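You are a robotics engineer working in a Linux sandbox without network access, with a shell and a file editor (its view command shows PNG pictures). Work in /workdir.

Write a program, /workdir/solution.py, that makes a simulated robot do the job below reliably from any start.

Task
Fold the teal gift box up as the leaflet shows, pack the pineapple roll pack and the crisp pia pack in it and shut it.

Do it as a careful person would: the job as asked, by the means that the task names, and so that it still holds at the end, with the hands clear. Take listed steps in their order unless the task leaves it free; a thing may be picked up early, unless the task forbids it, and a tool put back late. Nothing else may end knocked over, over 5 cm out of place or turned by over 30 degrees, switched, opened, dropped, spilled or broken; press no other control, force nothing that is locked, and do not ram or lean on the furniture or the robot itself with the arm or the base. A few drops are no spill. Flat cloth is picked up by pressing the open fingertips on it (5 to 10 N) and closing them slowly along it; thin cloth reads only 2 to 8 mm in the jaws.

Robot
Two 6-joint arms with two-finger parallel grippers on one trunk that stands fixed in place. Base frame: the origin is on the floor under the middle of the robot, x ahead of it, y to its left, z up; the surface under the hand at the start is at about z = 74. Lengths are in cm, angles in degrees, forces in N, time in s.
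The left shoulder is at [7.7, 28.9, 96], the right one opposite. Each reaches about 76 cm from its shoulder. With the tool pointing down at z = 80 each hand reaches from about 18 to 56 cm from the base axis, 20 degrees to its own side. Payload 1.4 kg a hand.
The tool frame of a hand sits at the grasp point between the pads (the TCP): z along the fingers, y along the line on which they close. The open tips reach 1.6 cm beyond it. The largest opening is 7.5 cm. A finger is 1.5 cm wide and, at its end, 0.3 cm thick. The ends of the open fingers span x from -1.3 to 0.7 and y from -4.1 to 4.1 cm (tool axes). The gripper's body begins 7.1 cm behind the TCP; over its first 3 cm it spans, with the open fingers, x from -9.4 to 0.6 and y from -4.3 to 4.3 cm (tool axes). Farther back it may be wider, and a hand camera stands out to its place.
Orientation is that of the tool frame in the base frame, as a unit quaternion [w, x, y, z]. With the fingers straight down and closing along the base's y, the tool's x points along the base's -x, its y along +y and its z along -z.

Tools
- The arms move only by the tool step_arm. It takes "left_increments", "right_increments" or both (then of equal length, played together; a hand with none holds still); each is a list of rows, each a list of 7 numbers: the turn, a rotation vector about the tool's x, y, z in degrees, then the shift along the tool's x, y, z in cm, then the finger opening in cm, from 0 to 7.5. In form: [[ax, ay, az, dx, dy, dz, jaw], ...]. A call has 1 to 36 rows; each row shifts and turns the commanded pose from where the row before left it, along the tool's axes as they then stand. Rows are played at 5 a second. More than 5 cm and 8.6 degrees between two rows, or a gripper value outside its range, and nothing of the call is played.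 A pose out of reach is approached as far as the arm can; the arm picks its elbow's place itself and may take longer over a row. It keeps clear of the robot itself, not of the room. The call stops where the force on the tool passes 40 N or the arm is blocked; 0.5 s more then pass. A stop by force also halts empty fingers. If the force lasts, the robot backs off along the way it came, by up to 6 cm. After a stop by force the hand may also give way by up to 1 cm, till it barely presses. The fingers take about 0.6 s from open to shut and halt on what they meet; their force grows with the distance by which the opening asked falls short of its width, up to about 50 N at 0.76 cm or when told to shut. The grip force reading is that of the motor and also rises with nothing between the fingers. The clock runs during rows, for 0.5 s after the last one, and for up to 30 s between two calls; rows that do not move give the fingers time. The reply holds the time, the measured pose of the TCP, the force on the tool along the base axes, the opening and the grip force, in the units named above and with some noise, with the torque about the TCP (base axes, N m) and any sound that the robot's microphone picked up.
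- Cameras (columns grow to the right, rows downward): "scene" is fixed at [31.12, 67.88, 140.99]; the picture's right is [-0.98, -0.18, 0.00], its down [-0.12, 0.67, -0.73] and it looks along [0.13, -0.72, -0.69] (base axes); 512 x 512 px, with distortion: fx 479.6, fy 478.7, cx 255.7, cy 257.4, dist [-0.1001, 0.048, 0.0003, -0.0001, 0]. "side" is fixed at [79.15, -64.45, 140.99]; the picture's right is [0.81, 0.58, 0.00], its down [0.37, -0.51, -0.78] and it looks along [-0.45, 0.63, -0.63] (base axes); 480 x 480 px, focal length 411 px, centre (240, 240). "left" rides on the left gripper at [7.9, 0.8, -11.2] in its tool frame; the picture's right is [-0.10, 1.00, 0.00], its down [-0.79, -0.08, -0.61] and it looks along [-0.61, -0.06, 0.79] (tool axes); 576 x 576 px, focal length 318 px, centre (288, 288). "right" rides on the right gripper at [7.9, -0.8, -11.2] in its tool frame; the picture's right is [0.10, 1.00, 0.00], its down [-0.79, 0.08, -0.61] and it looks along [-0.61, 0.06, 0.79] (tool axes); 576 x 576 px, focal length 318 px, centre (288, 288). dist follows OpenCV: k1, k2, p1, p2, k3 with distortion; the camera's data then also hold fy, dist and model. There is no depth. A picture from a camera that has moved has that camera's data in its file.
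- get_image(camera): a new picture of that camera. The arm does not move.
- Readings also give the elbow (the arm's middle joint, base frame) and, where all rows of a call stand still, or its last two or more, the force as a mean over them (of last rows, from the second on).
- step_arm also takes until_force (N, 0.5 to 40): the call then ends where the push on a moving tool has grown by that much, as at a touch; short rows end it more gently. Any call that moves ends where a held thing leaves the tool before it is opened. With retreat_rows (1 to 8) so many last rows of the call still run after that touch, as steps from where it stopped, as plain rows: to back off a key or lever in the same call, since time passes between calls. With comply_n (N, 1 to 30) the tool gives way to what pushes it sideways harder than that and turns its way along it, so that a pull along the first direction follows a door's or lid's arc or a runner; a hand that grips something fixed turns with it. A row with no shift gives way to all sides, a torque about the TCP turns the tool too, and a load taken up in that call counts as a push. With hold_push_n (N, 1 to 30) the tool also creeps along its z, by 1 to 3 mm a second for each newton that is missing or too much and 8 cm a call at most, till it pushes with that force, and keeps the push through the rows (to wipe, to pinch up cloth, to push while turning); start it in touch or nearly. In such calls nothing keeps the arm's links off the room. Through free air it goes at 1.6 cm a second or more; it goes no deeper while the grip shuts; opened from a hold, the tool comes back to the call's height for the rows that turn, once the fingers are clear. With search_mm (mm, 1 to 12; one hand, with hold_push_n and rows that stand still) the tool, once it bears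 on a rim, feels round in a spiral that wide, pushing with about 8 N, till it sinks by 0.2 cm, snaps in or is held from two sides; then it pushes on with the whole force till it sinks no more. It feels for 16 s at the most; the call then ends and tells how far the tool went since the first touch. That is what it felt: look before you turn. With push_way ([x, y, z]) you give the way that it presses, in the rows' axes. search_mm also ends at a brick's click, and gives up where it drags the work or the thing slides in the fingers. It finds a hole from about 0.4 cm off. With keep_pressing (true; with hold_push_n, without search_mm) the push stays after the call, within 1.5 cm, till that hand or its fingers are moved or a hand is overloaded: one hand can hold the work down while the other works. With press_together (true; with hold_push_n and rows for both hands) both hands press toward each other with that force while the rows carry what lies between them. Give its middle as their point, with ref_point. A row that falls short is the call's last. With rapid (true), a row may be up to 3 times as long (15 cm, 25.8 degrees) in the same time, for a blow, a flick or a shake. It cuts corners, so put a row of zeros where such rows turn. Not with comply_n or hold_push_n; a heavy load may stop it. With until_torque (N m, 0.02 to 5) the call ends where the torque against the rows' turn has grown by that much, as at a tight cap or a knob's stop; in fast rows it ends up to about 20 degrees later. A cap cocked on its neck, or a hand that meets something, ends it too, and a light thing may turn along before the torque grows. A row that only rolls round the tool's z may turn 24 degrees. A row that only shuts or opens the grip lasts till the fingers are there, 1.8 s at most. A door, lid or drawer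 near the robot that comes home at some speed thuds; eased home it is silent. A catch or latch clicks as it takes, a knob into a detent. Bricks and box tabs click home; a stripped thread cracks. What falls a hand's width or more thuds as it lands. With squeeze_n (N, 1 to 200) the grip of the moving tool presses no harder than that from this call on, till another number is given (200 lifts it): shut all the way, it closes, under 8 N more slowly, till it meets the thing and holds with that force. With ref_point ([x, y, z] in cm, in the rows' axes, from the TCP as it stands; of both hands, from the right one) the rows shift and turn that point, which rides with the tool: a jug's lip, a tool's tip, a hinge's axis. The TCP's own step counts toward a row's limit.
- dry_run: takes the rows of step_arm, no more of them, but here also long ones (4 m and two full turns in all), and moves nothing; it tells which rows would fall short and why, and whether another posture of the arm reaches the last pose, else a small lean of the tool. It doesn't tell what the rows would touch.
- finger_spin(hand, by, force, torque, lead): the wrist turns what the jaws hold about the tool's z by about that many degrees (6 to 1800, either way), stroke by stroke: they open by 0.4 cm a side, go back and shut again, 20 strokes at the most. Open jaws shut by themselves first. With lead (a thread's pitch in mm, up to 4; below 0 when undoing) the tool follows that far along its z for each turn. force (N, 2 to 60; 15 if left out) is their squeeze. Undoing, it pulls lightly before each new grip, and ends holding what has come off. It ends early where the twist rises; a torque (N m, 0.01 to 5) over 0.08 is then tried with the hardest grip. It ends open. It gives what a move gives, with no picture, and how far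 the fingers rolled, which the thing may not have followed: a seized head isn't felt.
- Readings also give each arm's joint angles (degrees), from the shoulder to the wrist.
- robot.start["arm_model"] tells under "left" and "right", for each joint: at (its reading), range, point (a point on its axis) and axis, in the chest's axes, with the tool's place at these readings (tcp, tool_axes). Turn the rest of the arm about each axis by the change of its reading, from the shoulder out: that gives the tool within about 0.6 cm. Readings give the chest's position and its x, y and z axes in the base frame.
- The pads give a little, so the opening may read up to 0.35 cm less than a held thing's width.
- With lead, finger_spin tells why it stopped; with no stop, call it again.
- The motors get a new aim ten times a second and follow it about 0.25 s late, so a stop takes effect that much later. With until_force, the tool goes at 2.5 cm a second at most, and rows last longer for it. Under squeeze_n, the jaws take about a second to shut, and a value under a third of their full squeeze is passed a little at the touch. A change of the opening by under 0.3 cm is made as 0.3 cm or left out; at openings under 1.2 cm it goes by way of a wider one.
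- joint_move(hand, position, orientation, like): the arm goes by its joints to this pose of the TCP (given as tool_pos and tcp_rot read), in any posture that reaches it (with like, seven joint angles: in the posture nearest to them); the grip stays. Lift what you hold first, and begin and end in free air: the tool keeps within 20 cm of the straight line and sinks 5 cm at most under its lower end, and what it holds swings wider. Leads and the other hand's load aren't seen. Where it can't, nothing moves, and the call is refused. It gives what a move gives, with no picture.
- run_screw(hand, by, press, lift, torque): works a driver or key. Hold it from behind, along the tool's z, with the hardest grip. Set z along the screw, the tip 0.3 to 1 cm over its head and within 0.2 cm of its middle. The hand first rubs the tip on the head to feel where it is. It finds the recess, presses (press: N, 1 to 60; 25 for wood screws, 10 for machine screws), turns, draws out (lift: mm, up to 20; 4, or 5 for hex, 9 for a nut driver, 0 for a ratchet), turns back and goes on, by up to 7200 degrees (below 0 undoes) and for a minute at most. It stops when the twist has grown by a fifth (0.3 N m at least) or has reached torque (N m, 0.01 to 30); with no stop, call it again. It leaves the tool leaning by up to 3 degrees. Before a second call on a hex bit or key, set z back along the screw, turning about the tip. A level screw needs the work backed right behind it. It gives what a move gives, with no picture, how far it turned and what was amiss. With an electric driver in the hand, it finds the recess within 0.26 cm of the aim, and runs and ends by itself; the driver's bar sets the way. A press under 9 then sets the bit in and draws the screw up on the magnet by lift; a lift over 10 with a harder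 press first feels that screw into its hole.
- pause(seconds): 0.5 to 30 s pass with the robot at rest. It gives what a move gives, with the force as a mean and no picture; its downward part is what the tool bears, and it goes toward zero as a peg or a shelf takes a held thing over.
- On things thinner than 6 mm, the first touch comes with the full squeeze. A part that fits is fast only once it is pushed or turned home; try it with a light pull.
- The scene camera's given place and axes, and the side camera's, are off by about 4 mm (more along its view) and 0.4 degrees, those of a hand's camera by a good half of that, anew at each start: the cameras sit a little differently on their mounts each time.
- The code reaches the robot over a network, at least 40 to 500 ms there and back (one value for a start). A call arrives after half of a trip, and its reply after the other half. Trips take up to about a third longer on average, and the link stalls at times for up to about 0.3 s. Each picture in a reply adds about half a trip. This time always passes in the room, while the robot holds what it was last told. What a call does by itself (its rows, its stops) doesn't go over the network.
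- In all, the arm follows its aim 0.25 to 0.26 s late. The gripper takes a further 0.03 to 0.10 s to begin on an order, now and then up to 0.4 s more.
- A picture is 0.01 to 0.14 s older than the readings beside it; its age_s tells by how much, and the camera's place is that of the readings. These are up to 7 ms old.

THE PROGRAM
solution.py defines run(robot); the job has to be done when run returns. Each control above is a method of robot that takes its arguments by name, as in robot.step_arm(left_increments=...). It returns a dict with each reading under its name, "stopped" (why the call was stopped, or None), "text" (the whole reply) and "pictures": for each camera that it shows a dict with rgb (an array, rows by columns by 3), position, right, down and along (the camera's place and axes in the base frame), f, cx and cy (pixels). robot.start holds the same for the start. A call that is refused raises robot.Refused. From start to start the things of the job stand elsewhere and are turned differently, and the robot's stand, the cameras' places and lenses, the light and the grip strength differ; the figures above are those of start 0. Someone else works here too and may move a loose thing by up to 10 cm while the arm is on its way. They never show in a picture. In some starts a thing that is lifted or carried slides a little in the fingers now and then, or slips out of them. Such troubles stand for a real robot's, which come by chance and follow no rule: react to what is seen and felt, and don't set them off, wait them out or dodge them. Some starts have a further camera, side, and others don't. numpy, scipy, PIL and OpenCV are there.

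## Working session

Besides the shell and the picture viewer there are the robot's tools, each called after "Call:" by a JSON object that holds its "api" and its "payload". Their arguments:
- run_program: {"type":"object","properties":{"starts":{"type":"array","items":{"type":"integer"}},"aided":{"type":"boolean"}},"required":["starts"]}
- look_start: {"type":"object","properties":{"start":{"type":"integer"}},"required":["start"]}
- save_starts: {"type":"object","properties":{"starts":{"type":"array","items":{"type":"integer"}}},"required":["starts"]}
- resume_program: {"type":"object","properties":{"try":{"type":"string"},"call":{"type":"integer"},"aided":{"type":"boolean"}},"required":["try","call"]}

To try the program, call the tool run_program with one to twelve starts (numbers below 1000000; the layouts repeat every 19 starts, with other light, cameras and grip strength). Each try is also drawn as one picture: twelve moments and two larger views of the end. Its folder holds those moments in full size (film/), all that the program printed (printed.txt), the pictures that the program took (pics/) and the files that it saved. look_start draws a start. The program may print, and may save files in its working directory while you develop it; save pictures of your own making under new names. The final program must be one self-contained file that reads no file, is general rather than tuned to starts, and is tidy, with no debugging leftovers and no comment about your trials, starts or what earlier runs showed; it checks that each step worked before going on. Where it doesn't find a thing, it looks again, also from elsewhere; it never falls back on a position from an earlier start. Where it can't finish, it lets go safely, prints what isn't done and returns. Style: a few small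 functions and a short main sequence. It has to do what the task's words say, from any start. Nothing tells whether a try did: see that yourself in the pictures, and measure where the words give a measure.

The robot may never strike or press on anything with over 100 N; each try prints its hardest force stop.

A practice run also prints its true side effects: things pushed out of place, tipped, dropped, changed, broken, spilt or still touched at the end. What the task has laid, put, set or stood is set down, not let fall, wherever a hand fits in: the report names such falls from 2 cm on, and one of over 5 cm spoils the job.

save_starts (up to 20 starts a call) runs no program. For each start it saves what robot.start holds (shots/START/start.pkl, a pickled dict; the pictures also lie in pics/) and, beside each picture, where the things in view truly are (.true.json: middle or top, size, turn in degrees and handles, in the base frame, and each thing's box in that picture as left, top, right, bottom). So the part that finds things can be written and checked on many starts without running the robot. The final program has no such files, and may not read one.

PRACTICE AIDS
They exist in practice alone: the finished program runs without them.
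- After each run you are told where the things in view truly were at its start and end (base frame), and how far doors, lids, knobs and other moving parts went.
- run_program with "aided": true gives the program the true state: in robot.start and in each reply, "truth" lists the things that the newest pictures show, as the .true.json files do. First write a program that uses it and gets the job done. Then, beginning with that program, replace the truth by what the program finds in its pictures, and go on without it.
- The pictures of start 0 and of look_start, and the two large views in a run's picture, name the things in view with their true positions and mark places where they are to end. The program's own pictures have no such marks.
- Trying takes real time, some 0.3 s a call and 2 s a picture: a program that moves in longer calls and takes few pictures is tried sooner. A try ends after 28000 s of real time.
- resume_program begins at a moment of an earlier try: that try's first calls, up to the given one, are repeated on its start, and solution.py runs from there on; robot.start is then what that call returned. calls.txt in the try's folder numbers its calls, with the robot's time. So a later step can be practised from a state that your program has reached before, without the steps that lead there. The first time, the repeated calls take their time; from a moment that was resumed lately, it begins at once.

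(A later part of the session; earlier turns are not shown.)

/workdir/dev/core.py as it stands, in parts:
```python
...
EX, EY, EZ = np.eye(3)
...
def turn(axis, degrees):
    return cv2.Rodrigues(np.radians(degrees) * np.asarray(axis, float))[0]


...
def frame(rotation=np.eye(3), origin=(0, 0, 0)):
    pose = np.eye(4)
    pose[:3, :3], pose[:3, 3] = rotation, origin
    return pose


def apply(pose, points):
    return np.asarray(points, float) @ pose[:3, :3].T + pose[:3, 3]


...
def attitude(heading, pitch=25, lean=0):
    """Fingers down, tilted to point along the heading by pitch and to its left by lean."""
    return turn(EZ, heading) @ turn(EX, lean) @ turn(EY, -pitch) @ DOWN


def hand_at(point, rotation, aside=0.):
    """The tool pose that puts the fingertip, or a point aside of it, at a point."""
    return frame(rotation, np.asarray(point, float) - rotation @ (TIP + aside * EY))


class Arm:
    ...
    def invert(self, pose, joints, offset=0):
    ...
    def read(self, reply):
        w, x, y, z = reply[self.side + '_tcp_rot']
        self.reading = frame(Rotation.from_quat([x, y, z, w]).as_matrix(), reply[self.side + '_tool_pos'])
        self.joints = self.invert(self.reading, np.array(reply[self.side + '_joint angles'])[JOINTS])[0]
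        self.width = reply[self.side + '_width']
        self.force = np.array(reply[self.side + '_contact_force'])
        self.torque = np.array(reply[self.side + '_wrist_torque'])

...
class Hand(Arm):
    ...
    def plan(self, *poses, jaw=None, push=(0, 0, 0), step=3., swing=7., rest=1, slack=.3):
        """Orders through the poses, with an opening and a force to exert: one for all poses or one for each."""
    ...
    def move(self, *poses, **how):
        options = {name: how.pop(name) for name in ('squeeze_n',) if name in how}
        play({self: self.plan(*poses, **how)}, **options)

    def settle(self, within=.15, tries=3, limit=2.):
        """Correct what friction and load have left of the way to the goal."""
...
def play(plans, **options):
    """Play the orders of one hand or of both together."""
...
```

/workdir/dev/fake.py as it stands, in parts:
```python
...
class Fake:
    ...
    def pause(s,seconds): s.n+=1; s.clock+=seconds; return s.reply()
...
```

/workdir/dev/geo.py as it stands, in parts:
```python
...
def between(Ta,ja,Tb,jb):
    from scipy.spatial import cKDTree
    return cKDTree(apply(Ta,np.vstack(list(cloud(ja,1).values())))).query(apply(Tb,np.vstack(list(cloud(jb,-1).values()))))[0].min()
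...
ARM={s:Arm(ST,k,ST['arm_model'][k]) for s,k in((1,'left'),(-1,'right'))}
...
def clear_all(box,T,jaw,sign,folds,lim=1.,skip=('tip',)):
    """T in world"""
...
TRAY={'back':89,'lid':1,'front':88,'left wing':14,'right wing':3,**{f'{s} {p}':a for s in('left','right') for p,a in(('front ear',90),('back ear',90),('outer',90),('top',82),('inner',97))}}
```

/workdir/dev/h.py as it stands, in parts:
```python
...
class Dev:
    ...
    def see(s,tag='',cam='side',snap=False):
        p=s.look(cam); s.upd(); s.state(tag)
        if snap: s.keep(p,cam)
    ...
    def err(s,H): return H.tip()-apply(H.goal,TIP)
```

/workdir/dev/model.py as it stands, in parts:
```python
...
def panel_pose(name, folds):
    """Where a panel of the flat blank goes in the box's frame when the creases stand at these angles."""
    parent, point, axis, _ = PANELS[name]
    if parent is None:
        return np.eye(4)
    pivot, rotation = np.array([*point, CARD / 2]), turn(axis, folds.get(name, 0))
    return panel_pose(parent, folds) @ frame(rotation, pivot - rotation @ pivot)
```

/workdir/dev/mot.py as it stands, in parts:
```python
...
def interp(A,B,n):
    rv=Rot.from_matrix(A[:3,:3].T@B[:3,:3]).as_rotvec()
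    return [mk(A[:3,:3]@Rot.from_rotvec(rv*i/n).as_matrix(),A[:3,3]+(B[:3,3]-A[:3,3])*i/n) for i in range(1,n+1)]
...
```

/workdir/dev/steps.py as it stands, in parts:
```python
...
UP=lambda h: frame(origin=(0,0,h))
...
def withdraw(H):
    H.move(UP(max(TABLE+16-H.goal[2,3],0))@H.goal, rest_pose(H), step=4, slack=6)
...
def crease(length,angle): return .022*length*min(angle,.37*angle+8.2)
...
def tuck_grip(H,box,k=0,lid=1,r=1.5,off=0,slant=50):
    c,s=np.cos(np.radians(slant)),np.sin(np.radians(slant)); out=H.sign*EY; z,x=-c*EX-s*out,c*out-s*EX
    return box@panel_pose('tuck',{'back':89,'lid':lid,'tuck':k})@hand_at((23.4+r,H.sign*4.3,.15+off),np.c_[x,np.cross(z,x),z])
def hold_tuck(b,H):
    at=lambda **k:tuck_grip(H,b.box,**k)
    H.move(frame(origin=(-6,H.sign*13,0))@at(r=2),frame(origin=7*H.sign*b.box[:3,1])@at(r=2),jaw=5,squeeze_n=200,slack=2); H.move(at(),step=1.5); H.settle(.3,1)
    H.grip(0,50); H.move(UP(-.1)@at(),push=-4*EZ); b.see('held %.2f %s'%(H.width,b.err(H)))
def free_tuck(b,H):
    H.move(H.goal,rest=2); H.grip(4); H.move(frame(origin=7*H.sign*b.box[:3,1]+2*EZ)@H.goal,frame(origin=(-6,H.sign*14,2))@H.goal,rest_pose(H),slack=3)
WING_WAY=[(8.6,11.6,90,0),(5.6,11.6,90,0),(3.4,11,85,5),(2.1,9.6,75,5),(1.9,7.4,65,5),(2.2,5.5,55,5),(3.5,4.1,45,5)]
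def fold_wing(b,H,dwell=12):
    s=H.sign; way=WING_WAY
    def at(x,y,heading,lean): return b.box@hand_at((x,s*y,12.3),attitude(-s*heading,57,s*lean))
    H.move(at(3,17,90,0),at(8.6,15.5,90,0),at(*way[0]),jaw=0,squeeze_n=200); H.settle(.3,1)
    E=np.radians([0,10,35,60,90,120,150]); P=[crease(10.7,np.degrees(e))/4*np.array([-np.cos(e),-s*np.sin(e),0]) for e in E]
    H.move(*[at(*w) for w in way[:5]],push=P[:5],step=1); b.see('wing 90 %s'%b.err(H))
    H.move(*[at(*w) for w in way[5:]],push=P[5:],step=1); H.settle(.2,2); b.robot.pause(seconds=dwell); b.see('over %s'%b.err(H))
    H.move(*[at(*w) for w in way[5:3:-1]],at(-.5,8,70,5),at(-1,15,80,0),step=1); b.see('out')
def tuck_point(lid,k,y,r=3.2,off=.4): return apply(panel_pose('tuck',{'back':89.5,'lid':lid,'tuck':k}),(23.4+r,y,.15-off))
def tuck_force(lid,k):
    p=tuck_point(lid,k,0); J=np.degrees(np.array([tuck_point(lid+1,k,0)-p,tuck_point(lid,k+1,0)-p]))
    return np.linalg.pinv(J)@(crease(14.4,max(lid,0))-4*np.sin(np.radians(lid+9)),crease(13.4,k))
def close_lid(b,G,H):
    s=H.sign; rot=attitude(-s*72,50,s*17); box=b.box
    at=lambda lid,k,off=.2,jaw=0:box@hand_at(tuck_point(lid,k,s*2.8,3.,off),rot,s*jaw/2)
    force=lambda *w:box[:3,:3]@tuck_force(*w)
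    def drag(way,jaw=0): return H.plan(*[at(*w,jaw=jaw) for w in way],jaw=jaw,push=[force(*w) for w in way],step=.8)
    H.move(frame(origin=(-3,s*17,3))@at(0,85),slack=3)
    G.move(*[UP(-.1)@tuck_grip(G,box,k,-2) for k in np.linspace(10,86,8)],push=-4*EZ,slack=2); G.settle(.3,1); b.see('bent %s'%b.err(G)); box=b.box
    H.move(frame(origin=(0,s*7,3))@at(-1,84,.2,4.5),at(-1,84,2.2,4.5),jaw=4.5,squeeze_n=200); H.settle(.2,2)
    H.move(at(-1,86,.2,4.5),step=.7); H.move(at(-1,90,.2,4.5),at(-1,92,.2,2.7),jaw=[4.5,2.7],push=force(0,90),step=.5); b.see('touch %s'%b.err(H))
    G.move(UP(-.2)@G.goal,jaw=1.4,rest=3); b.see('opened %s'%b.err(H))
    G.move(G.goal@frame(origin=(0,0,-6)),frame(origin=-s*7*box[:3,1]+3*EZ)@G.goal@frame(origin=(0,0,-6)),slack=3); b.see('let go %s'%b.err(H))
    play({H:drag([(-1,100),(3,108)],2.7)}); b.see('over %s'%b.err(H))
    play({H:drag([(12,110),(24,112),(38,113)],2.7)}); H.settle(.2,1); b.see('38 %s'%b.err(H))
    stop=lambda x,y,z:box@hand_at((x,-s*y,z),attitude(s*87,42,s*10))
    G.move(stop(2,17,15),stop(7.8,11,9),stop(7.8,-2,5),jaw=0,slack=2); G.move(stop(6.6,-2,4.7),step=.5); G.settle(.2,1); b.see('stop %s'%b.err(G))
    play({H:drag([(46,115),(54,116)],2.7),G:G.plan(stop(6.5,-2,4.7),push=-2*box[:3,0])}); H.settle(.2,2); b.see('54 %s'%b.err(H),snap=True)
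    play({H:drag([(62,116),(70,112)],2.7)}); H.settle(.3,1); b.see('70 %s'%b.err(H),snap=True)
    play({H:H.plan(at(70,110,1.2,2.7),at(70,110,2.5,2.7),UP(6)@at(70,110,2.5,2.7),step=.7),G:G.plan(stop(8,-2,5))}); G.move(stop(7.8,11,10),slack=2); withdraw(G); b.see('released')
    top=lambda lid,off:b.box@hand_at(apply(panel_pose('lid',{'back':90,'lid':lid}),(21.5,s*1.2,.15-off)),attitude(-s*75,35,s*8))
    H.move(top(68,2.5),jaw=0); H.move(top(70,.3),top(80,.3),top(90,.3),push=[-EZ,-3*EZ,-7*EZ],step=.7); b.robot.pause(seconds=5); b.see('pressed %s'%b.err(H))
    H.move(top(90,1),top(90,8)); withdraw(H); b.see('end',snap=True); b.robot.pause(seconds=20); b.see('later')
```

```bash
cd /workdir; sed -n 268,282p runs/076_start0/calls.txt | cut -c1-150; python3 - <<'E'
import re
s=open('/workdir/dev/steps.py').read()
s=s.replace("(2.2,5.5,55,5),(3.5,4.1,45,5)]","(2.2,5.5,55,5),(4,3.8,45,5)]")
open('/workdir/dev/steps.py','w').write(s)
E
cat > solution.py <<'E'
import sys; sys.path.insert(0,'/workdir/dev')
from h import *; from steps import *
def run(robot):
    b=Dev(robot,parent='076'); L,R=b.hands
    b.see(); hold_tuck(b,L); fold_wing(b,R); withdraw(R); free_tuck(b,L); b.see()
    hold_tuck(b,R); fold_wing(b,L); withdraw(L); b.see()
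    G,H=R,L
    s=H.sign; rot=attitude(-s*72,50,s*17); box=b.box
    at=lambda lid,k,off=.2,jaw=0:box@hand_at(tuck_point(lid,k,s*2.8,3.,off),rot,s*jaw/2)
    force=lambda *w:box[:3,:3]@tuck_force(*w)
    def drag(way,jaw=0): return H.plan(*[at(*w,jaw=jaw) for w in way],jaw=jaw,push=[force(*w) for w in way],step=.8)
    H.move(frame(origin=(-3,s*17,3))@at(0,85),slack=3)
    G.move(*[UP(-.1)@tuck_grip(G,box,k,-2) for k in np.linspace(10,86,8)],push=-2*EZ,slack=2); G.settle(.3,1); b.see('bent %s'%b.err(G)); box=b.box
    H.move(frame(origin=(0,s*7,3))@at(-1,84,.2,4.5),at(-1,84,2.2,4.5),jaw=4.5,squeeze_n=200); H.settle(.2,2)
    H.move(at(-1,86,.2,4.5),step=.7); H.move(at(-1,90,.2,4.5),at(-1,92,.2,2.7),jaw=[4.5,2.7],push=force(0,90),step=.5); b.see('touch %s'%b.err(H))
    G.move(UP(-.2)@G.goal,jaw=1.4,rest=3); b.see('opened %s'%b.err(H))
    G.move(G.goal@frame(origin=(0,0,-6)),frame(origin=-s*7*box[:3,1]+3*EZ)@G.goal@frame(origin=(0,0,-6)),slack=3); b.see('let go %s'%b.err(H)); box=b.box
    for w in (0,105),(5,112),(12,114),(20,114),(28,114),(38,114):
        play({H:drag([w],2.7)}); H.settle(.2,1); b.see('%s %s'%(w,b.err(H)))
E
dev/py dev/fake.py 076 272 | tail -5
```

```text
268 460.1 s step_arm
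269 460.1 s get_image
270 461.7 s step_arm
271 464.5 s step_arm
272 466.5 s step_arm
273 466.5 s get_image
274 466.6 s get_image
275 470.2 s step_arm
276 472.0 s step_arm
277 473.0 s step_arm
278 474.8 s step_arm
279 475.7 s step_arm
280 475.8 s get_image
281 480.0 s step_arm
282 480.9 s step_arm
ok 329  call 311 {'hands': 2.9}
  call 312 {'hands': 2.6}
  call 316 {'right MISS ': 0.4}
```

Call:
{"api": "resume_program", "payload": {"try": "076_start0", "call": 272, "aided": true}}

```text
start 0: the program ran to its end; ended at 587 s after 71 calls; force stops 0; side effects: none; picture: runs/081_start0/film.png
truly, at the start (base frame, cm): teal gift box middle [40.6, -2.6, 74.1], turned -77.0 degrees; pineapple roll pack middle [43.1, 26.3, 74.9], turned -55.0 degrees; teal gift box inside top [41.0, -2.5, 74.3], turned -77.0 degrees; crisp pia pack middle [38.5, -33.0, 74.9], turned 35.0 degrees; teal gift box right front ear middle [34.4, -14.9, 74.1], turned to -0.0 degrees (shut 90.0, open 0.0); teal gift box left front ear middle [29.7, 5.8, 74.1], turned to -0.0 degrees (shut 90.0, open 0.0); teal gift box left wall top middle [37.3, 11.8, 74.1], turned to 0.0 degrees (shut 90.0, open 0.0); teal gift box right outer wall middle [43.1, -13.7, 74.1], turned to -0.0 degrees (shut 90.0, open 0.0); teal gift box left outer wall middle [38.1, 8.5, 74.1], turned to -0.0 degrees (shut 90.0, open 0.0); teal gift box left inner wall middle [36.6, 15.0, 74.1], turned to 0.0 degrees (shut 90.0, open 0.0); teal gift box right wall top middle [43.9, -17.0, 74.1], turned to 0.0 degrees (shut 90.0, open 0.0); teal gift box right inner wall middle [44.6, -20.3, 74.1], turned to 0.0 degrees (shut 90.0, open 0.0); teal gift box front wall middle [31.9, -4.6, 74.1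], turned to 0.0 degrees (shut 90.0, open 0.0); teal gift box right back ear middle [51.6, -11.0, 74.1], turned to 0.0 degrees (shut 90.0, open 0.0); teal gift box left back ear middle [46.9, 9.7, 74.1], turned to 0.0 degrees (shut 90.0, open 0.0); teal gift box back wall middle [49.4, -0.6, 74.1], turned to -0.0 degrees (shut 90.0, open 0.0)
truly, at the end (base frame, cm): teal gift box middle [42.0, 2.4, 74.1], turned -88.0 degrees; pineapple roll pack middle [42.0, 2.5, 75.2], turned 1.0 degrees; teal gift box inside top [42.4, 2.5, 74.3], turned -88.0 degrees; crisp pia pack middle [41.9, 2.4, 77.0], turned 2.0 degrees; teal gift box tuck flap middle [45.3, 2.6, 92.8], turned to 65.4 degrees (shut 90.0, open 0.0); teal gift box left lid wing middle [45.6, 10.9, 86.1], turned to 59.2 degrees (shut 90.0, open 0.0); teal gift box left wall top middle [41.7, 10.5, 80.3], turned to 82.0 degrees (shut 90.0, open 0.0); teal gift box lid middle [47.8, 2.7, 86.0], turned to -0.5 degrees (shut 90.0, open 0.0); teal gift box front wall middle [36.1, 2.2, 77.2], turned to 89.5 degrees (shut 90.0, open 0.0); teal gift box left front ear middle [38.4, 10.3, 77.1], turned to 89.5 degrees (shut 90.0, open 0.0); teal gift box left inner wall middle [41.7, 10.1, 77.3], turned to 97.2 degrees (shut 90.0, open 0.0); teal gift box left outer wall middle [41.7, 10.8, 77.2], turned to 89.6 degrees (shut 90.0, open 0.0); teal gift box right lid wing middle [45.8, -4.5, 86.1], turned to 93.5 degrees (shut 90.0, open 0.0); teal gift box right wall top middle [42.3, -5.6, 80.3], turned to 82.0 degrees (shut 90.0, open 0.0); teal gift box back wall middle [47.9, 2.7, 77.2], turned to 90.9 degrees (shut 90.0, open 0.0); teal gift box right front ear middle [39.0, -5.7, 77.1], turned to 89.5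 degrees (shut 90.0, open 0.0)
truly, parts that move: teal gift box right front ear turns from 90 (shut) to 0 (open) degrees: -0 at the start, -0 to 89.5 on the way, 89.5 at the end; teal gift box left front ear turns from 90 (shut) to 0 (open) degrees: -0 at the start, -0 to 89.5 on the way, 89.5 at the end; teal gift box left wall top turns from 90 (shut) to 0 (open) degrees: 0 at the start, 0 to 82 on the way, 82 at the end; teal gift box right outer wall turns from 90 (shut) to 0 (open) degrees: -0 at the start, -0 to 89.6 on the way, 89.6 at the end; teal gift box left outer wall turns from 90 (shut) to 0 (open) degrees: -0 at the start, -0 to 89.6 on the way, 89.6 at the end; teal gift box left inner wall turns from 90 (shut) to 0 (open) degrees: 0 at the start, 0 to 97.2 on the way, 97.2 at the end; teal gift box right wall top turns from 90 (shut) to 0 (open) degrees: 0 at the start, 0 to 82 on the way, 82 at the end; teal gift box right inner wall turns from 90 (shut) to 0 (open) degrees: 0 at the start, 0 to 97.3 on the way, 97.3 at the end
[41.7, 2.1, 74.1], 5.0, 0) F=89 RFe=90 LO=90 LT=82 LI=97 RO=90 RT=82 RI=97 LW=12
#279 held 0.22 [0.15 0.14 0.07] ([41.7, 2.1, 74.1], 5.0, 0) F=89 B=89 LO=90 LT=82 LI=97 RO=90 RT=82 RI=97 LW=12
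#283 wing 90 [-0.46  0.41 -0.13] ([41.5, 2.1, 74.2], 5.0, 0) F=89 B=90 RFe=90 LT=82 LI=97 RO=90 RT=82 RI=97 LW=12 RW=107
#288 over [ 0.25 -0.08  0.1 ] ([41.7, 2.1, 74.3], 5.0, 1) F=89 B=90 RFe=90 LT=82 LI=97 RO=90 RT=82 RI=97 LW=12 RW=161 tk=4
#290 out ([41.7, 2.1, 74.3], 5.0, 1) B=90 RFe=90 LO=90 LT=82 LI=97 RO=90 RT=82 RI=97 LW=12 RW=94 tk=4
#295  ([41.7, 2.1, 74.1], 5.0, 0) F=89 RFe=90 LO=90 LT=82 LI=97 RO=90 RT=82 RI=97 LW=12 RW=94
#300 held 0.22 [-0.1   0.05  0.1 ] ([41.6, 2.1, 74.2], 5.0, 0) F=89 B=90 RFe=90 LT=82 LI=97 RO=90 RT=82 RI=97 LW=12 RW=94
#304 wing 90 [-0.7  -0.81 -0.1 ] ([41.6, 2.1, 74.2], 5.0, 0) F=89 B=90 LO=90 LT=82 LI=97 RO=90 RT=82 RI=97 LW=108 RW=94
#309 over [ 0.25 -0.49  0.61] ([41.8, 2.4, 75.0], 3.0, 8) F=89 B=90 LO=90 LT=82 LI=97 RO=90 RT=82 RI=97 lid=4 LW=116 RW=94 tk=8
#311 out ([41.6, 2.3, 74.5], 4.0, 4) F=90 B=90 LO=90 LT=82 LI=97 RO=90 RT=82 RI=97 LW=59 RW=94 tk=6
#313  ([41.6, 2.3, 74.5], 4.0, 3) F=90 B=90 RFe=90 LT=82 LI=97 RO=90 RT=82 RI=97 LW=59 RW=94 tk=6
#316 bent [-0.21 -0.04 -0.04] ([41.6, 2.3, 74.7], 4.0, 5) F=90 B=90 RFe=90 LT=82 LI=97 RO=90 RT=82 RI=97 lid=2 LW=59 RW=94 tk=85
#321 touch [ 0.6   0.36 -0.09] ([41.7, 2.3, 74.6], 4.0, 5) B=90 RFe=90 LO=90 LT=82 LI=97 RO=90 RT=82 RI=97 lid=2 LW=59 RW=94 tk=86
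#323 opened [ 0.44  0.35 -0.2 ] ([41.7, 2.3, 74.6], 4.0, 4) B=90 RFe=90 LO=90 LT=82 LI=97 RO=90 RT=82 RI=97 lid=2 LW=59 RW=94 tk=88
#325 let go [ 0.13  0.24 -0.37] ([42.0, 2.4, 74.2], 2.0, 0) F=90 B=90 LO=90 LT=82 LI=97 RO=90 RT=82 RI=97 LW=59 RW=94 tk=89
#328 (0, 105) [ 0.11 -0.04  0.06] ([42.0, 2.4, 74.3], 2.0, 1) F=90 B=90 LO=90 LT=82 LI=97 RO=90 RT=82 RI=97 LW=59 RW=94 tk=95
#331 (5, 112) [ 0.12 -0.03  0.08] ([42.0, 2.4, 74.2], 2.0, 0) F=90 B=90 LO=90 LT=82 LI=97 RO=90 RT=82 RI=97 LW=59 RW=94 tk=104
#334 (12, 114) [-0.09 -0.06 -0.01] ([42.0, 2.4, 74.1], 2.0, 0) F=90 B=90 LO=90 LT=82 LI=97 RO=90 RT=82 RI=97 lid=7 LW=59 RW=94 tk=109
#337 (20, 114) [0.69 0.01 0.51] ([42.0, 2.4, 74.1], 2.0, 0) F=90 B=90 RFe=90 LO=90 LT=82 LI=97 RT=82 RI=97 lid=9 LW=59 RW=94 tk=108
#340 (28, 114) [ 0.92 -0.06  0.62] ([42.0, 2.4, 74.1], 2.0, 0) F=90 B=91 RFe=90 LO=90 LT=82 LI=97 RT=82 RI=97 lid=12 LW=59 RW=94 tk=114
#343 (38, 114) [ 0.19  0.26 -0.26] ([42.0, 2.4, 74.1], 2.0, 0) F=90 B=91 RFe=90 LO=90 LT=82 LI=97 RT=82 RI=97 LW=59 RW=94 tk=65
```

```bash
cd /workdir; cat runs/077_start0/printed.txt | cut -c1-200; grep -h "lid=" runs/03[3-6]*/printed.txt runs/04[0-4]*/printed.txt | cut -c1-170 | head -40; tail -25 runs/077_start0/log.txt | cut -c1-170
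```

```text
resume 552.6 552.6
#312  ([41.6, 2.1, 74.2], 5.0, 0) F=90 B=90 LO=90 LT=82 LI=97 RO=90 RT=82 RI=97 lid=-2 LW=89 RW=88 tk=2
#315 bent [-0.25  0.16 -0.  ] ([43.2, 2.5, 74.1], 6.0, 0) F=90 B=90 RFe=90 LT=82 LI=97 RO=90 RT=82 RI=97 lid=4 LW=89 RW=88 tk=77
#320 touch [ 0.32  0.27 -0.47] ([43.3, 2.6, 74.1], 6.0, 0) F=90 B=90 RFe=90 LT=82 LI=97 RO=90 RT=82 RI=97 lid=4 LW=89 RW=88 tk=77
#324 over [0.65 0.22 0.11] ([43.3, 2.6, 74.1], 6.0, 0) F=90 B=91 RFe=90 LT=82 LI=97 RO=90 RT=82 RI=97 lid=12 LW=89 RW=88 tk=58
#326 let go [0.41 0.14 0.05] ([43.4, 2.5, 74.1], 7.0, 0) F=90 B=91 LO=90 LT=82 LI=97 RO=90 RT=82 RI=97 lid=13 LW=89 RW=87 tk=57
#329 32 [0.95 0.41 0.31] ([43.2, 2.5, 74.2], 8.0, 0) F=90 B=91 RFe=90 LO=90 LT=82 LI=97 RT=82 RI=97 lid=51 LW=89 RW=88 tk=44
#333 stop [-0.56 -0.39 -0.61] ([41.1, 2.1, 74.1], 7.0, 0) F=90 B=91 LO=90 LT=82 LI=97 RO=90 RT=82 RI=97 lid=48 LW=89 RW=88 tk=43
#337 54 [ 0.1  -0.08  0.11] ([39.5, 2.0, 74.1], 12.0, 0) F=90 B=91 LO=90 LT=82 LI=97 RO=90 RT=82 RI=97 lid=62 LW=89 RW=88 tk=43
#340 70 [ 1.36 -0.15  1.06] ([38.8, 1.9, 74.1], 13.0, 0) F=90 B=91 LO=90 LT=82 LI=97 RO=90 RT=82 RI=97 lid=72 LW=89 RW=89 tk=43
#344 released ([38.4, 1.9, 74.1], 14.0, 0) F=90 B=91 RFe=90 LO=90 LT=82 LI=97 RT=82 RI=97 lid=50 LW=89 RW=88 tk=43
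#348 pressed [-0.17  0.26 -0.23] ([38.5, 1.8, 74.1], 14.0, 0) F=90 B=91 LO=90 LT=82 LI=97 RO=90 RT=82 RI=97 lid=87 LW=89 RW=89 tk=37
#351 end ([38.5, 1.8, 74.1], 14.0, 0) F=90 RFe=90 LO=90 LT=82 LI=97 RO=90 RT=82 RI=97 lid=53 LW=89 RW=88 tk=37
#353 later ([38.5, 1.8, 74.1], 14.0, 0) F=90 RFe=90 LO=90 LT=82 LI=97 RO=90 RT=82 RI=97 lid=53 LW=89 RW=88 tk=37
#27 22 [ 0.23  0.93 -1.16] ([32.0, 0.4, 74.1], -1.0, 0) B=14 lid=2 LW=52
#28 55 [ 1.8   1.74 -0.47] ([32.1, 0.3, 74.1], -2.0, 0) B=42 lid=4 LW=48
#30 settled [ 0.52  0.83 -0.35] [ 2.79  0.4   0.59  0.84 -0.91  0.62] ([32.6, -0.2, 74.1], -6.0, 0) B=95 lid=-6 LW=27
#31 settled [ 0.19 -0.6  -0.45] [ 3.    1.2   0.29  1.29 -3.33  0.62] ([32.5, -0.3, 74.1], -6.0, 0) B=98 lid=-11 LW=26
#32 settled [ 0.07 -0.55 -0.45] [ 2.57  0.98  0.51  2.33 -4.61  0.62] ([32.5, -0.3, 74.2], -6.0, 0) B=99 lid=-11 LW=26
#29 22 [-0.36  0.47 -1.43] ([32.0, 0.3, 74.1], -1.0, 0) B=14 lid=2 LW=51
#30 55 [ 0.04  0.75 -1.38] ([32.0, 0.3, 74.1], -1.0, 0) B=50 lid=4 LW=41
#31 92 [ 0.61  0.33 -0.57] ([32.0, 0.3, 74.1], -1.0, 0) B=91 lid=3 LW=26
#32 settled [ 0.45  0.33 -0.24] [ 0.2  -0.32  0.28  0.33 -0.72  0.  ] ([32.0, 0.3, 74.1], -1.0, 0) B=92 lid=2 LW=26
#39 100 [2.33 1.23 0.2 ] ([30.1, -1.8, 75.0], 0.0, 4) B=60 RFe=2 RO=2 RT=2 lid=-9 LW=27
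#40 143 [4.15 1.73 0.07] ([28.9, -2.3, 74.2], 4.0, 0) B=56 LBe=2 lid=-8 LW=42
#29 22 [-0.38  0.44 -1.42] ([32.0, 0.3, 74.1], -1.0, 0) B=14 lid=3 LW=51
#30 55 [-0.04  0.74 -1.37] ([32.0, 0.3, 74.1], -1.0, 0) B=50 lid=4 LW=40
#31 92 [ 0.65  0.3  -0.57] ([32.0, 0.3, 74.1], -1.0, 0) B=91 lid=3 LW=26
#32 settled [ 0.48  0.31 -0.24] [ 0.2  -0.34  0.2   0.45 -0.68 -0.  ] ([32.0, 0.3, 74.1], -1.0, 0) B=92 lid=2 LW=26
#51 143 [ 1.87 -0.09  1.01] ([39.7, -0.8, 74.1], -2.0, 0) B=118 lid=-8 LW=25 RW=-16
#55 settled [-0.42  0.01 -0.26] [ 0.92  1.53  0.92  5.4   0.03 -0.22] ([39.3, -0.6, 74.1], 2.0, 0) B=138 LBe=-7 RBe=-7 lid=-2 LW=25 RW=-36
#58 done ([39.3, -0.6, 74.1], 2.0, 0) B=134 LBe=-2 RBe=-2 lid=3 RW=-34
#49 100 [-0.55  0.06 -0.57] ([40.5, -1.3, 74.1], -8.0, 0) B=116 lid=2 LW=25
#53 settled [ 0.27 -0.04  0.23] [ 0.65  0.8   0.69  4.59  1.91 -1.07] ([40.4, -1.2, 74.1], -7.0, 0) B=142 LBe=-15 RBe=-15 lid=-3 LW=25 RW=-19
316 560.7 [([-2.7, 1.4, -0.9], 0.0, [1.2, 1.7, 19.6], [1.3, 1.7]), ([-0.5, -0.4, 3.7], 0.22, [2.9, -3.1, 17.9], [0.7, 1.3])] ['l']
317 561.7 [([-3.9, 1.7, -1.3], 0.0, [1.9, 1.7, 20.1], [1.1, 1.6]), ([0.5, -0.1, 2.7], 0.22, [2.9, -3.1, 17.9], [0.7, 1.3])] ['l']
318 562.7 [([0.0, 0.4, 1.0], 0.0, [1.7, 1.6, 19.9], [1.2, 2.4]), ([0.5, -0.2, 2.2], 0.22, [2.9, -3.2, 17.9], [0.7, 1.3])] ['l']
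319 564.0 [([0.9, 0.2, 4.2], 0.0, [1.8, 1.9, 18.0], [2.8, 4.8]), ([1.3, -0.4, 2.8], 0.22, [2.9, -3.2, 17.9], [0.6, 1.1])] ['l']
321 565.7 [([0.5, 0.8, 4.3], 0.0, [1.7, 1.8, 17.9], [2.8, 4.9]), ([1.0, -0.5, 2.7], 3.0, [3.0, -3.5, 17.8], [0.6, 0.5])] ['r']
322 566.8 [([1.4, 0.3, 5.2], 0.0, [1.8, 1.8, 17.6], [3.5, 6.1]), ([1.3, -1.1, 1.7], 3.0, [3.0, -3.5, 17.8], [0.6, 0.5])] ['l']
323 568.0 [([0.8, 1.3, 0.4], 0.0, [1.7, 1.8, 17.7], [1.9, 4.7]), ([0.2, -0.4, 2.3], 3.0, [2.9, -3.5, 17.8], [0.5, 0.4])] ['l']
325 569.7 [([0.8, 0.6, 1.8], 0.0, [1.5, 1.7, 17.6], [1.7, 4.2]), ([1.6, 2.6, -3.0], 3.0, [2.9, -12.5, 20.9], [0.4, 0.9])] ['r']
327 572.7 [([1.7, -0.1, 2.2], 0.0, [-3.2, 2.3, 13.5], [1.3, 1.8]), ([2.0, 1.9, -2.7], 3.0, [2.5, -12.3, 20.7], [0.4, 0.3])] ['l']
328 573.7 [([4.1, -0.1, 1.0], 0.0, [-3.8, 2.2, 13.1], [2.0, 3.9]), ([1.4, 1.3, -3.8], 3.0, [2.5, -12.4, 20.7], [0.4, 0.3])] ['l']
330 579.4 [([4.5, -1.9, -0.3], 0.0, [-3.8, 2.2, 13.0], [1.8, 3.5]), ([-7.6, -3.5, -0.4], 0.0, [6.1, 0.7, 5.4], [0.8, 1.0])] ['r']
331 580.7 [([1.9, -1.5, -0.3], 0.0, [-4.3, 1.9, 13.0], [1.6, 2.9]), ([7.7, 2.7, 0.5], 0.0, [4.5, 0.5, 4.3], [1.1, 0.9])] ['r']
332 581.7 [([2.2, -1.8, 0.2], 0.0, [-4.3, 1.9, 13.0], [1.5, 2.9]), ([6.0, 2.6, -1.2], 0.0, [4.2, 0.2, 4.1], [1.4, 1.0])] ['r']
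334 583.4 [([0.8, 2.5, 3.5], 0.0, [-1.5, 2.3, 11.3], [1.9, 2.7]), ([4.4, 3.0, -1.7], 0.0, [6.3, 0.4, 4.1], [1.4, 1.0])] ['l']
335 584.3 [([1.2, 0.4, 1.7], 0.0, [-2.7, 2.1, 10.7], [2.9, 5.7]), ([5.4, 2.7, -1.3], 0.0, [6.3, 0.4, 4.1], [1.4, 1.0])] ['l']
336 585.3 [([-1.3, 0.9, 0.7], 0.0, [-3.7, 2.0, 10.1], [1.8, 4.6]), ([4.9, 2.4, -1.1], 0.0, [6.3, 0.4, 4.1], [1.4, 1.0])] ['l']
338 587.0 [([0.5, 0.8, 2.6], 0.0, [-0.5, 1.8, 9.0], [2.0, 2.9]), ([4.4, 1.6, -0.7], 0.0, [7.9, -0.4, 4.1], [1.4, 1.0])] ['l']
339 587.9 [([1.3, 0.4, 3.4], 0.0, [-1.6, 1.9, 8.1], [3.4, 6.5]), ([5.8, 2.0, -0.2], 0.0, [7.9, -0.4, 4.1], [1.4, 1.0])] ['l']
341 591.4 [([-0.2, 1.0, -1.0], 0.0, [-4.2, 2.4, 13.4], [0.8, 0.4]), ([5.0, 1.7, -1.3], 0.0, [8.6, -0.6, 4.1], [1.4, 1.0])] ['l']
342 593.4 [([-0.4, 1.2, -2.2], 0.0, [-4.2, 2.4, 13.4], [0.8, 0.5]), ([6.9, 0.8, 0.1], 0.0, [8.9, -12.9, 9.5], [1.3, 1.3])] ['r']
343 597.0 [([0.4, 1.3, -1.7], 0.0, [-4.2, 2.4, 13.4], [0.9, 0.5]), ([2.2, 0.8, 0.9], 0.0, [-16.1, -29.2, 19.8], [0.8, 1.7])] ['r']
345 598.4 [([-3.6, 1.1, -1.0], 0.0, [1.6, 0.7, 12.3], [0.2, 1.8]), ([3.5, 0.6, 1.5], 0.0, [-16.3, -29.1, 19.8], [0.7, 1.5])] ['l']
346 601.2 [([-0.2, 2.9, 10.0], 0.0, [-0.4, 1.5, 6.4], [4.3, 6.8]), ([1.8, 1.0, 1.0], 0.0, [-16.3, -29.1, 19.8], [0.7, 1.5])] ['l']
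349 608.6 [([-0.8, 0.2, -1.9], 0.0, [0.1, 1.3, 14.5], [1.1, 0.5]), ([2.7, -0.2, 0.5], 0.0, [-16.4, -29.0, 19.8], [0.7, 1.4])] ['l']
350 611.4 [([-3.2, 0.3, -1.5], 0.0, [-1.9, 29.6, 19.4], [0.6, 0.5]), ([2.6, -0.3, 0.7], 0.0, [-16.4, -29.0, 19.8], [0.7, 1.4])] ['l']
```

```bash
cd /workdir
cat > /tmp/c.py <<'E'
from geo import *
from steps import *
box=frame(turn(EZ,2),(42,2,74))
for s in (1,):
  for lid,k in (6,108),(20,112),(40,114),(58,114),(72,105),(90,90):
    folds={**TRAY,'lid':lid,'tuck':k,'left wing':95,'right wing':95}
    TH=box@hand_at(tuck_point(min(lid,60),k if lid<60 else 114,s*2,3.3,.2),attitude(-s*72,50,s*17),s*2.7/2)
    for hd,p,l in (87,42,10),(87,50,10),(90,50,15):
        TG=box@hand_at(apply(panel_pose('lid',{'back':90,'lid':lid}),(17.5,-s*2.5,-.25)),attitude(s*hd,p,s*l))
        print(lid,(hd,p,l),'G',clear_all(box,TG,0,-s,folds,.5),'| gap %.1f'%between(TH,2.7,TG,0))
    print('   H',clear_all(box,TH,2.7,s,folds,.5))
E
dev/py /tmp/c.py; ls -la --time-style=full-iso runs/081_start0 | head -20
```

```text
6 (87, 42, 10) G finger/lid -0.1, finger/tuck -0.1, finger/right wing 0.2, J4 30 | gap 3.3
6 (87, 50, 10) G finger/lid -0.1, finger/tuck -0.1, finger/right wing -0.1, J5 37 | gap 4.2
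6 (90, 50, 15) G finger/lid -0.1, finger/tuck 0.5, finger/right wing 0.0, J4 27 | gap 5.2
   H J3 48
20 (87, 42, 10) G finger/lid 0.0, J4 34 | gap 4.3
20 (87, 50, 10) G finger/lid -0.1, finger/right wing 0.5, J5 37 | gap 4.9
20 (90, 50, 15) G finger/lid 0.1, J4 31 | gap 5.8
   H J3 42
40 (87, 42, 10) G finger/lid 0.5, J4 40 | gap 5.2
40 (87, 50, 10) G finger/lid 0.4, J5 37 | gap 5.7
40 (90, 50, 15) G J5 34 | gap 6.0
   H J3 34
58 (87, 42, 10) G J4 44 | gap 5.2
58 (87, 50, 10) G J5 38 | gap 5.9
58 (90, 50, 15) G J5 35 | gap 6.0
   H finger/tuck 0.3, J3 29
72 (87, 42, 10) G J5 45 | gap 4.6
72 (87, 50, 10) G J5 38 | gap 5.5
72 (90, 50, 15) G J5 35 | gap 5.6
   H finger/lid -0.1, finger/tuck 0.1, J3 29
90 (87, 42, 10) G J5 45 | gap 4.4
90 (87, 50, 10) G J5 38 | gap 4.9
90 (90, 50, 15) G J5 35 | gap 5.5
   H J3 29
total 1404
drwxr-xr-x  4 agent agent   4096 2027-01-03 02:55:48.608021843 +0000 .
drwxr-xr-x 83 agent agent   4096 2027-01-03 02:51:40.756011389 +0000 ..
-rw-r--r--  1 agent agent   7110 1970-01-01 00:00:00.000000000 +0000 calls.txt
drwxr-xr-x  2 agent agent   4096 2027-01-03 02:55:48.568021841 +0000 film
-rw-r--r--  1 agent agent 919400 1970-01-01 00:00:00.000000000 +0000 film.png
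-rw-r--r--  1 agent agent   6291 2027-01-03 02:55:35.652021296 +0000 log.txt
drwxr-xr-x  2 agent agent   4096 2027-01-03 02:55:36.024762433 +0000 pics
-rw-r--r--  1 agent agent   2526 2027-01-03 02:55:36.032021312 +0000 printed.txt
-rw-r--r--  1 agent agent   1425 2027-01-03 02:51:40.761621949 +0000 solution.py
-rw-r--r--  1 agent agent 474418 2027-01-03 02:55:35.652021296 +0000 state.pkl
```

```bash
cd /workdir; python3 - <<'E'
s=open('/workdir/dev/steps.py').read()
a=s.index('WING_WAY='); e=s.index('def tuck_point')
s=s[:a]+'''WING_WAY=[(8.6,11.1,90,0),(5.6,11.1,90,0),(3.7,10.6,85,5),(2.6,9.3,75,5),(2.4,7.4,65,5),(2.7,5.6,55,5),(3.3,4.7,50,5),(4.15,4.1,45,5)]
def fold_wing(b,H,dwell=15):
    s=H.sign; way=WING_WAY
    def at(x,y,heading,lean): return b.box@hand_at((x,s*y,11.8),attitude(-s*heading,57,s*lean))
    H.move(at(3,17,90,0),at(8.6,15.5,90,0),at(*way[0]),jaw=0,squeeze_n=200); H.settle(.3,1)
    E=np.radians([0,10,35,60,90,120,138,155]); P=[crease(10.7,np.degrees(e))/4*np.array([-np.cos(e),-s*np.sin(e),0]) for e in E]
    H.move(*[at(*w) for w in way[:5]],push=P[:5],step=1); H.settle(.3,1); b.see('wing 90 %s'%b.err(H))
    H.move(*[at(*w) for w in way[5:]],push=P[5:],step=1); H.settle(.2,2); b.robot.pause(seconds=dwell); b.see('over %s'%b.err(H))
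    H.move(*[at(*w) for w in way[6:3:-1]],at(-.5,8,70,5),at(-1,15,80,0),step=1); b.see('out')
'''+s[e:]
a=s.index('def close_lid')
s=s[:a]+'''def close_lid(b,G,H):
    s=H.sign; rot=attitude(-s*72,50,s*17); box=b.box; r=3.3
    at=lambda lid,k,off=.2,jaw=2.7:box@hand_at(tuck_point(lid,k,s*2.4,r,off),rot,s*jaw/2)
    normal=lambda a:box[:3,:3]@turn(EY,-a)@-EX
    force=lambda lid,k:crease(13.4,k+15)/r*normal(lid+k)
    back=lambda lid,off=.4,y=2.5:box@hand_at(apply(panel_pose('lid',{'back':90,'lid':lid}),(17.5,-s*y,.15-off)),attitude(s*90,48,s*np.interp(lid,(10,60),(18,8))))
    H.move(frame(origin=(-3,s*17,3))@at(0,85),slack=3)
    G.move(*[UP(-.1-k/200)@tuck_grip(G,box,k,-2) for k in np.linspace(10,86,8)],push=-3*EZ,slack=2); G.settle(.3,1); b.see('bent %s'%b.err(G)); box=b.box
    H.move(frame(origin=(0,s*7,3))@at(-1,84,.2,4.5),at(-1,84,2.2,4.5),jaw=4.5,squeeze_n=200); H.settle(.2,2)
    H.move(at(-1,86,.2,4.5),step=.7); H.move(at(-1,90,.2,4.5),at(-1,94,.2),jaw=[4.5,2.7],push=force(0,90),step=.5); b.see('touch %s'%b.err(H))
    G.move(UP(-.2)@G.goal,jaw=1.4,rest=3)
    G.move(G.goal@frame(origin=(0,0,-6)),frame(origin=-s*7*box[:3,1]+3*EZ)@G.goal@frame(origin=(0,0,-6)),slack=3); b.see('let go %s'%b.err(H)); box=b.box
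    way=[(0,105),(7,110)]; H.move(*[at(*w) for w in way],push=[force(*w) for w in way],step=.8); H.settle(.2,1)
    G.move(UP(4)@back(7,0,17),back(0,2,11),back(0,1.8),jaw=0,slack=2); G.settle(.2,1); b.see('behind %s %s'%(b.err(H),b.err(G)))
    G.move(back(8),step=.5)
    for way in [(14,112),(21,113)],[(28,114),(35,114),(42,115)],[(48,116),(54,117)],[(59,117),(64,115)]:
        play({H:sum((H.plan(at(*w),push=force(*w),step=9,rest=1) for w in way),[]),G:sum((G.plan(back(w[0]),push=2.2*normal(w[0]),step=9,rest=1) for w in way),[])})
        H.settle(.3,1); G.settle(.3,1); b.see('%s %s %s'%(way[-1],b.err(H),b.err(G)))
    G.move(back(72),push=3*normal(72),step=.5); G.settle(.3,1); b.see('72 %s'%b.err(G),snap=True)
    H.move(at(64,112,1.2),at(64,112,2.5),UP(7)@at(64,112,2.5),step=.7); b.see('released'); withdraw(H)
    G.move(back(80),back(90),push=[-5*EZ,-9*EZ],step=.5); G.settle(.2,2); b.robot.pause(seconds=10); b.see('pressed %s'%b.err(G),snap=True)
    G.move(back(90,1),back(90,8)); withdraw(G); b.see('end',snap=True); b.robot.pause(seconds=20); b.see('later')
'''
open('/workdir/dev/steps.py','w').write(s)
E
cat > solution.py <<'E'
import sys; sys.path.insert(0,'/workdir/dev')
from h import *; from steps import *
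def run(robot):
    b=Dev(robot,parent='081'); L,R=b.hands
    b.see(); fold_wing(b,L); withdraw(L); b.see()
    close_lid(b,R,L)
E
dev/py dev/fake.py 081 299 | tail -12
```

```text
  call 315 {'hands': 2.7}
  call 316 {'hands': 2.1}
Traceback (most recent call last):
  File "/workdir/dev/fake.py", line 47, in <module>
    with contextlib.redirect_stdout(io.StringIO()): runpy.run_path('/workdir/solution.py')['run'](f)
                                                    ~~~~~~~~~~~~~~~~~~~~~~~~~~~~~~~~~~~~~~~~~~~~~^^^
  File "/workdir/solution.py", line 6, in run
    close_lid(b,R,L)
    ~~~~~~~~~^^^^^^^
  File "/workdir/dev/steps.py", line 191, in close_lid
    G.move(G.goal@frame(origin=(0,0,-6)),frame(origin=-s*7*box[:3,1]+3*EZ)@G.goal@frame(origin=(0,0,-6)),slack=3); b.see('let go %s'%b.err(H)); box=b.box
    ~~~~~~^^^^^^^^^^^^^^^^^^^^^^^^^^^^^^^^^^^^^^^^^^^^^^^^^^^^^^^^^^^^^^^^^^^^^^^^^^^^^^^^^^^^^^^^^^^^^^^^^^^^^^^
  File "/workdir/dev/core.py", line 172, in move
    play({self: self.plan(*poses, **how)}, **options)
                ~~~~~~~~~^^^^^^^^^^^^^^^
  File "/workdir/dev/core.py", line 160, in plan
    aim = self.solve(blend(goal, pose, share), aim, slack)
  File "/workdir/dev/core.py", line 106, in solve
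    raise Trouble(f'the {self.side} hand cannot reach {np.round(pose[:3, 3])}')
core.Trouble: the right hand cannot reach [42. -7. 92.]
```

```bash
cd /workdir; cat > /tmp/c.py <<'E'
from geo import *
from steps import *
class H: sign=-1
A=ARM[-1]; print(A.low,A.high)
for x,yaw in (42,3),(45,3),(42,-8),(42,12):
  box=frame(turn(EZ,yaw),(x,2,74))
  for sl in 35,50,62,72:
    q=A.joints; out=[]
    for k in 0,30,60,75,85,95,105:
        T=box@tuck_grip(H,np.eye(4),k,-2,slant=sl); q,m=A.invert(T,q); q,m=A.invert(T,q)
        if k>=75: out.append(f'{k}:{q[3:].round()} {m:.1f}')
    print(x,yaw,sl,' '.join(out))
E
dev/py /tmp/c.py
```

```text
[-145.  -85.   22.  -85.    5. -115.] [170. 115. 172.  85. 175. 115.]
42 3 35 75:[-56.  91. -79.] 0.0 85:[-76.  92. -85.] 0.0 95:[-85.  93. -91.] 4.9 105:[-85.  92. -97.] 15.6
42 3 50 75:[-61.  68. -81.] 0.0 85:[-79.  69. -86.] 0.0 95:[-85.  69. -91.] 5.4 105:[-85.  68. -96.] 14.7
42 3 62 75:[-64.  49. -81.] 0.0 85:[-79.  50. -86.] 0.0 95:[-85.  50. -91.] 3.9 105:[-85.  50. -96.] 10.9
42 3 72 75:[-66.  35. -81.] 0.0 85:[-78.  35. -86.] 0.0 95:[-85.  36. -91.] 1.9 105:[-85.  35. -96.] 6.8
45 3 35 75:[-53.  87. -80.] 0.0 85:[-72.  89. -85.] 0.0 95:[-85.  90. -91.] 2.6 105:[-85.  89. -97.] 11.8
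45 3 50 75:[-58.  65. -81.] 0.0 85:[-75.  66. -86.] 0.0 95:[-85.  66. -91.] 2.7 105:[-85.  66. -96.] 10.7
45 3 62 75:[-60.  47. -82.] 0.0 85:[-75.  48. -86.] 0.0 95:[-85.  48. -91.] 1.4 105:[-85.  48. -96.] 7.5
45 3 72 75:[-62.  33. -81.] 0.0 85:[-73.  34. -86.] 0.0 95:[-84.  34. -91.] 0.0 105:[-85.  34. -96.] 4.1
42 -8 35 75:[-55. 106. -75.] 0.0 85:[-75. 109. -83.] 0.0 95:[-85. 109. -92.] 4.3 105:[ -85.  108. -100.] 14.3
42 -8 50 75:[-64.  84. -77.] 0.0 85:[-81.  86. -84.] 0.0 95:[-85.  86. -91.] 6.4 105:[-85.  85. -99.] 16.1
42 -8 62 75:[-69.  65. -78.] 0.0 85:[-84.  67. -85.] 0.0 95:[-85.  67. -91.] 6.3 105:[-85.  66. -98.] 14.0
42 -8 72 75:[-73.  50. -77.] 0.0 85:[-84.  51. -84.] 0.0 95:[-85.  51. -91.] 4.8 105:[-85.  50. -98.] 10.1
42 12 35 75:[-55.  78. -83.] 0.0 85:[-75.  79. -87.] 0.0 95:[-85.  79. -91.] 4.6 105:[-85.  79. -95.] 15.4
42 12 50 75:[-57.  55. -84.] 0.0 85:[-76.  56. -87.] 0.0 95:[-85.  56. -91.] 3.8 105:[-85.  55. -94.] 12.6
42 12 62 75:[-58.  37. -85.] 0.0 85:[-74.  38. -88.] 0.0 95:[-85.  38. -91.] 1.8 105:[-85.  38. -93.] 8.5
42 12 72 75:[-57.  24. -85.] 0.0 85:[-71.  24. -88.] 0.0 95:[-85.  24. -91.] 0.0 105:[-85.  24. -93.] 5.0
```

```bash
cd /workdir; python3 - <<'E'
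s=open('/workdir/dev/steps.py').read()
s=s.replace("G.move(G.goal@frame(origin=(0,0,-6)),frame(origin=-s*7*box[:3,1]+3*EZ)@G.goal@frame(origin=(0,0,-6)),slack=3); b.see('let go","G.move(G.goal@frame(origin=(0,0,-4.5)),frame(origin=-s*8*box[:3,1]+2*EZ)@G.goal@frame(origin=(0,0,-4.5)),slack=6); b.see('let go")
s=s.replace("back(0,1.8),jaw=0,slack=2)","back(0,1.8),jaw=0,slack=6)")
open('/workdir/dev/steps.py','w').write(s)
E
dev/py dev/fake.py 081 299 | tail -22
```

```text
ok 346  call 315 {'hands': 2.7}
  call 316 {'hands': 2.1}
  call 319 {'right MISS ': 0.4}
[ 24.37  75.97  22.    83.12  40.47 -63.81]
  call 322 {'right MISS ': 0.4}
[ 24.37  75.97  22.    83.12  40.47 -63.81]
  call 323 {'right MISS ': 0.4}
  call 325 {'hands': 2.7}
  call 326 {'hands': 1.0}
  call 328 {'hands': 1.0}
  call 330 {'hands': 1.9}
  call 332 {'hands': 2.2}
  call 334 {'hands': 2.6}
  call 336 {'hands': 2.8}
```

```bash
cd /workdir; cat dev/fake.py; python3 - <<'E'
s=open('/workdir/dev/steps.py').read()
s=s.replace("attitude(s*90,48,s*np.interp(lid,(10,60),(18,8)))","attitude(s*89,56,s*np.interp(lid,(10,60),(16,10)))")
s=s.replace("rot=attitude(-s*72,50,s*17); box=b.box; r=3.3","rot=attitude(-s*72,54,s*17); box=b.box; r=3.3")
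open('/workdir/dev/steps.py','w').write(s)
E
dev/py dev/fake.py 081 299 | tail -22
```

```text
"""dev/py dev/fake.py RUN CALL : runs solution.py on a kinematic stand-in, reports reach / trunk / hand-hand trouble"""
import sys,os,glob,pickle,runpy,io,contextlib; sys.path.insert(0,'/workdir/dev')
from geo import *
import collections
class Fake:
    Refused=RuntimeError
    def __init__(s,run=None,call=None):
        s.A={k:Arm(ST,k,ST['arm_model'][k]) for k in('left','right')}; s.T={k:a.sent for k,a in s.A.items()}; s.jaw=dict(left=7.5,right=7.5); s.clock=0; s.n=0; s.truth=None
        s.true=dict(s.T); s.hands=None; s.warn=collections.OrderedDict()
        if run:
            st=pickle.load(open(glob.glob(f'/workdir/runs/{run}*/state.pkl')[0],'rb')); s.clock=next(k for k in st if st[k]['n']==call); v=st[s.clock]; s.n=call
            for k,a in s.A.items(): s.T[k]=v[k]['sent']; a.joints=v[k]['aim']; s.jaw[k]=v[k]['jaw']
        s.start=s.reply(); s.start['arm_model']=ST['arm_model']
    def reply(s):
        r={'clock':s.clock,'stopped':None,'text':'','chest position':ST['chest position'],'truth':None}
        for k,a in s.A.items():
            H=s.hands and s.hands[k]; q=H.aim if H else a.joints; T=a.chain(q)[0]; x,y,z,w=Rotation.from_matrix(T[:3,:3]).as_quat(); s.true[k]=T
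            r.update({k+'_tool_pos':T[:3,3],k+'_tcp_rot':[w,x,y,z],k+'_joint angles':np.insert(q,2,0),k+'_width':s.jaw[k],k+'_contact_force':[0,0,0],k+'_wrist_torque':[0,0,0],k+'_gripper_force':0})
        return r
    def step_arm(s,**kw):
        import gc,core
        s.hands=s.hands or {o.side:o for o in gc.get_objects() if isinstance(o,core.Hand)}; s.n+=1; w={}
        for k,a in s.A.items():
            sg=1 if k=='left' else -1; rows=kw.get(k+'_increments',[])
            for i,row in enumerate(rows):
                s.T[k]=s.T[k]@frame(turn(row[:3],1),row[3:6]); s.jaw[k]=row[6]; a.joints,m=a.invert(s.T[k],a.joints); cam=apply(s.T[k],(7.9,.8*sg,-11.2)); j5=a.chain(a.joints)[2][3]
                if m>.2: w[k+' MISS '+str(a.joints.round())[:0]]=round(m,1); print(a.joints,file=sys.stderr) if i==len(rows)-1 else 0
                if cam[0]<19.3 and cam[2]<88.5: w[k+' CAM']=round(cam[0],1)
                if j5[0]<19.5 and j5[1]*sg<33: w[k+' WRIST']=round(j5[0],1)
                if i%3==0 or i==len(rows)-1:
                    o='left' if k=='right' else 'right'; P={k:s.T[k],o:s.true[o]}
                    if gap(*P.values())[0]<25:
                        d=between(P['left'],s.jaw['left'],P['right'],s.jaw['right'])
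                        if d<3: w['hands']=min(round(d,1),w.get('hands',9))
            s.clock+=len(rows)*.1
        r=s.reply(); s.clock+=.5
        for k in s.A:
            d,an=gap(s.T[k],s.true[k])
            if k+'_increments' in kw and (d>8.5 or an>17): w[k+' gap']=round(d,1)
        if w: print('  call',s.n,{k:float(v) for k,v in w.items()},file=sys.stderr)
        return r
    def pause(s,seconds): s.n+=1; s.clock+=seconds; return s.reply()
    PACKS=[{'name':'pineapple roll pack','centre':[44.4,27,74.9],'yaw':-43,'tilt':0},{'name':'crisp pia pack','centre':[38.5,-33,74.9],'yaw':35,'tilt':0}]
    def get_image(s,camera): s.n+=1; return {'pictures':{camera:ST['pictures'][camera]},'truth':s.PACKS}
if __name__=='__main__':
    os.makedirs('/tmp/fake',exist_ok=True); os.chdir('/tmp/fake'); f=Fake(*([sys.argv[1],int(sys.argv[2])] if len(sys.argv)>2 else []))
    with contextlib.redirect_stdout(io.StringIO()): runpy.run_path('/workdir/solution.py')['run'](f)
    print('ok',f.n)
ok 345  call 315 {'hands': 3.0}
  call 316 {'hands': 2.6}
  call 319 {'right MISS ': 0.4}
  call 322 {'right MISS ': 0.4}
```

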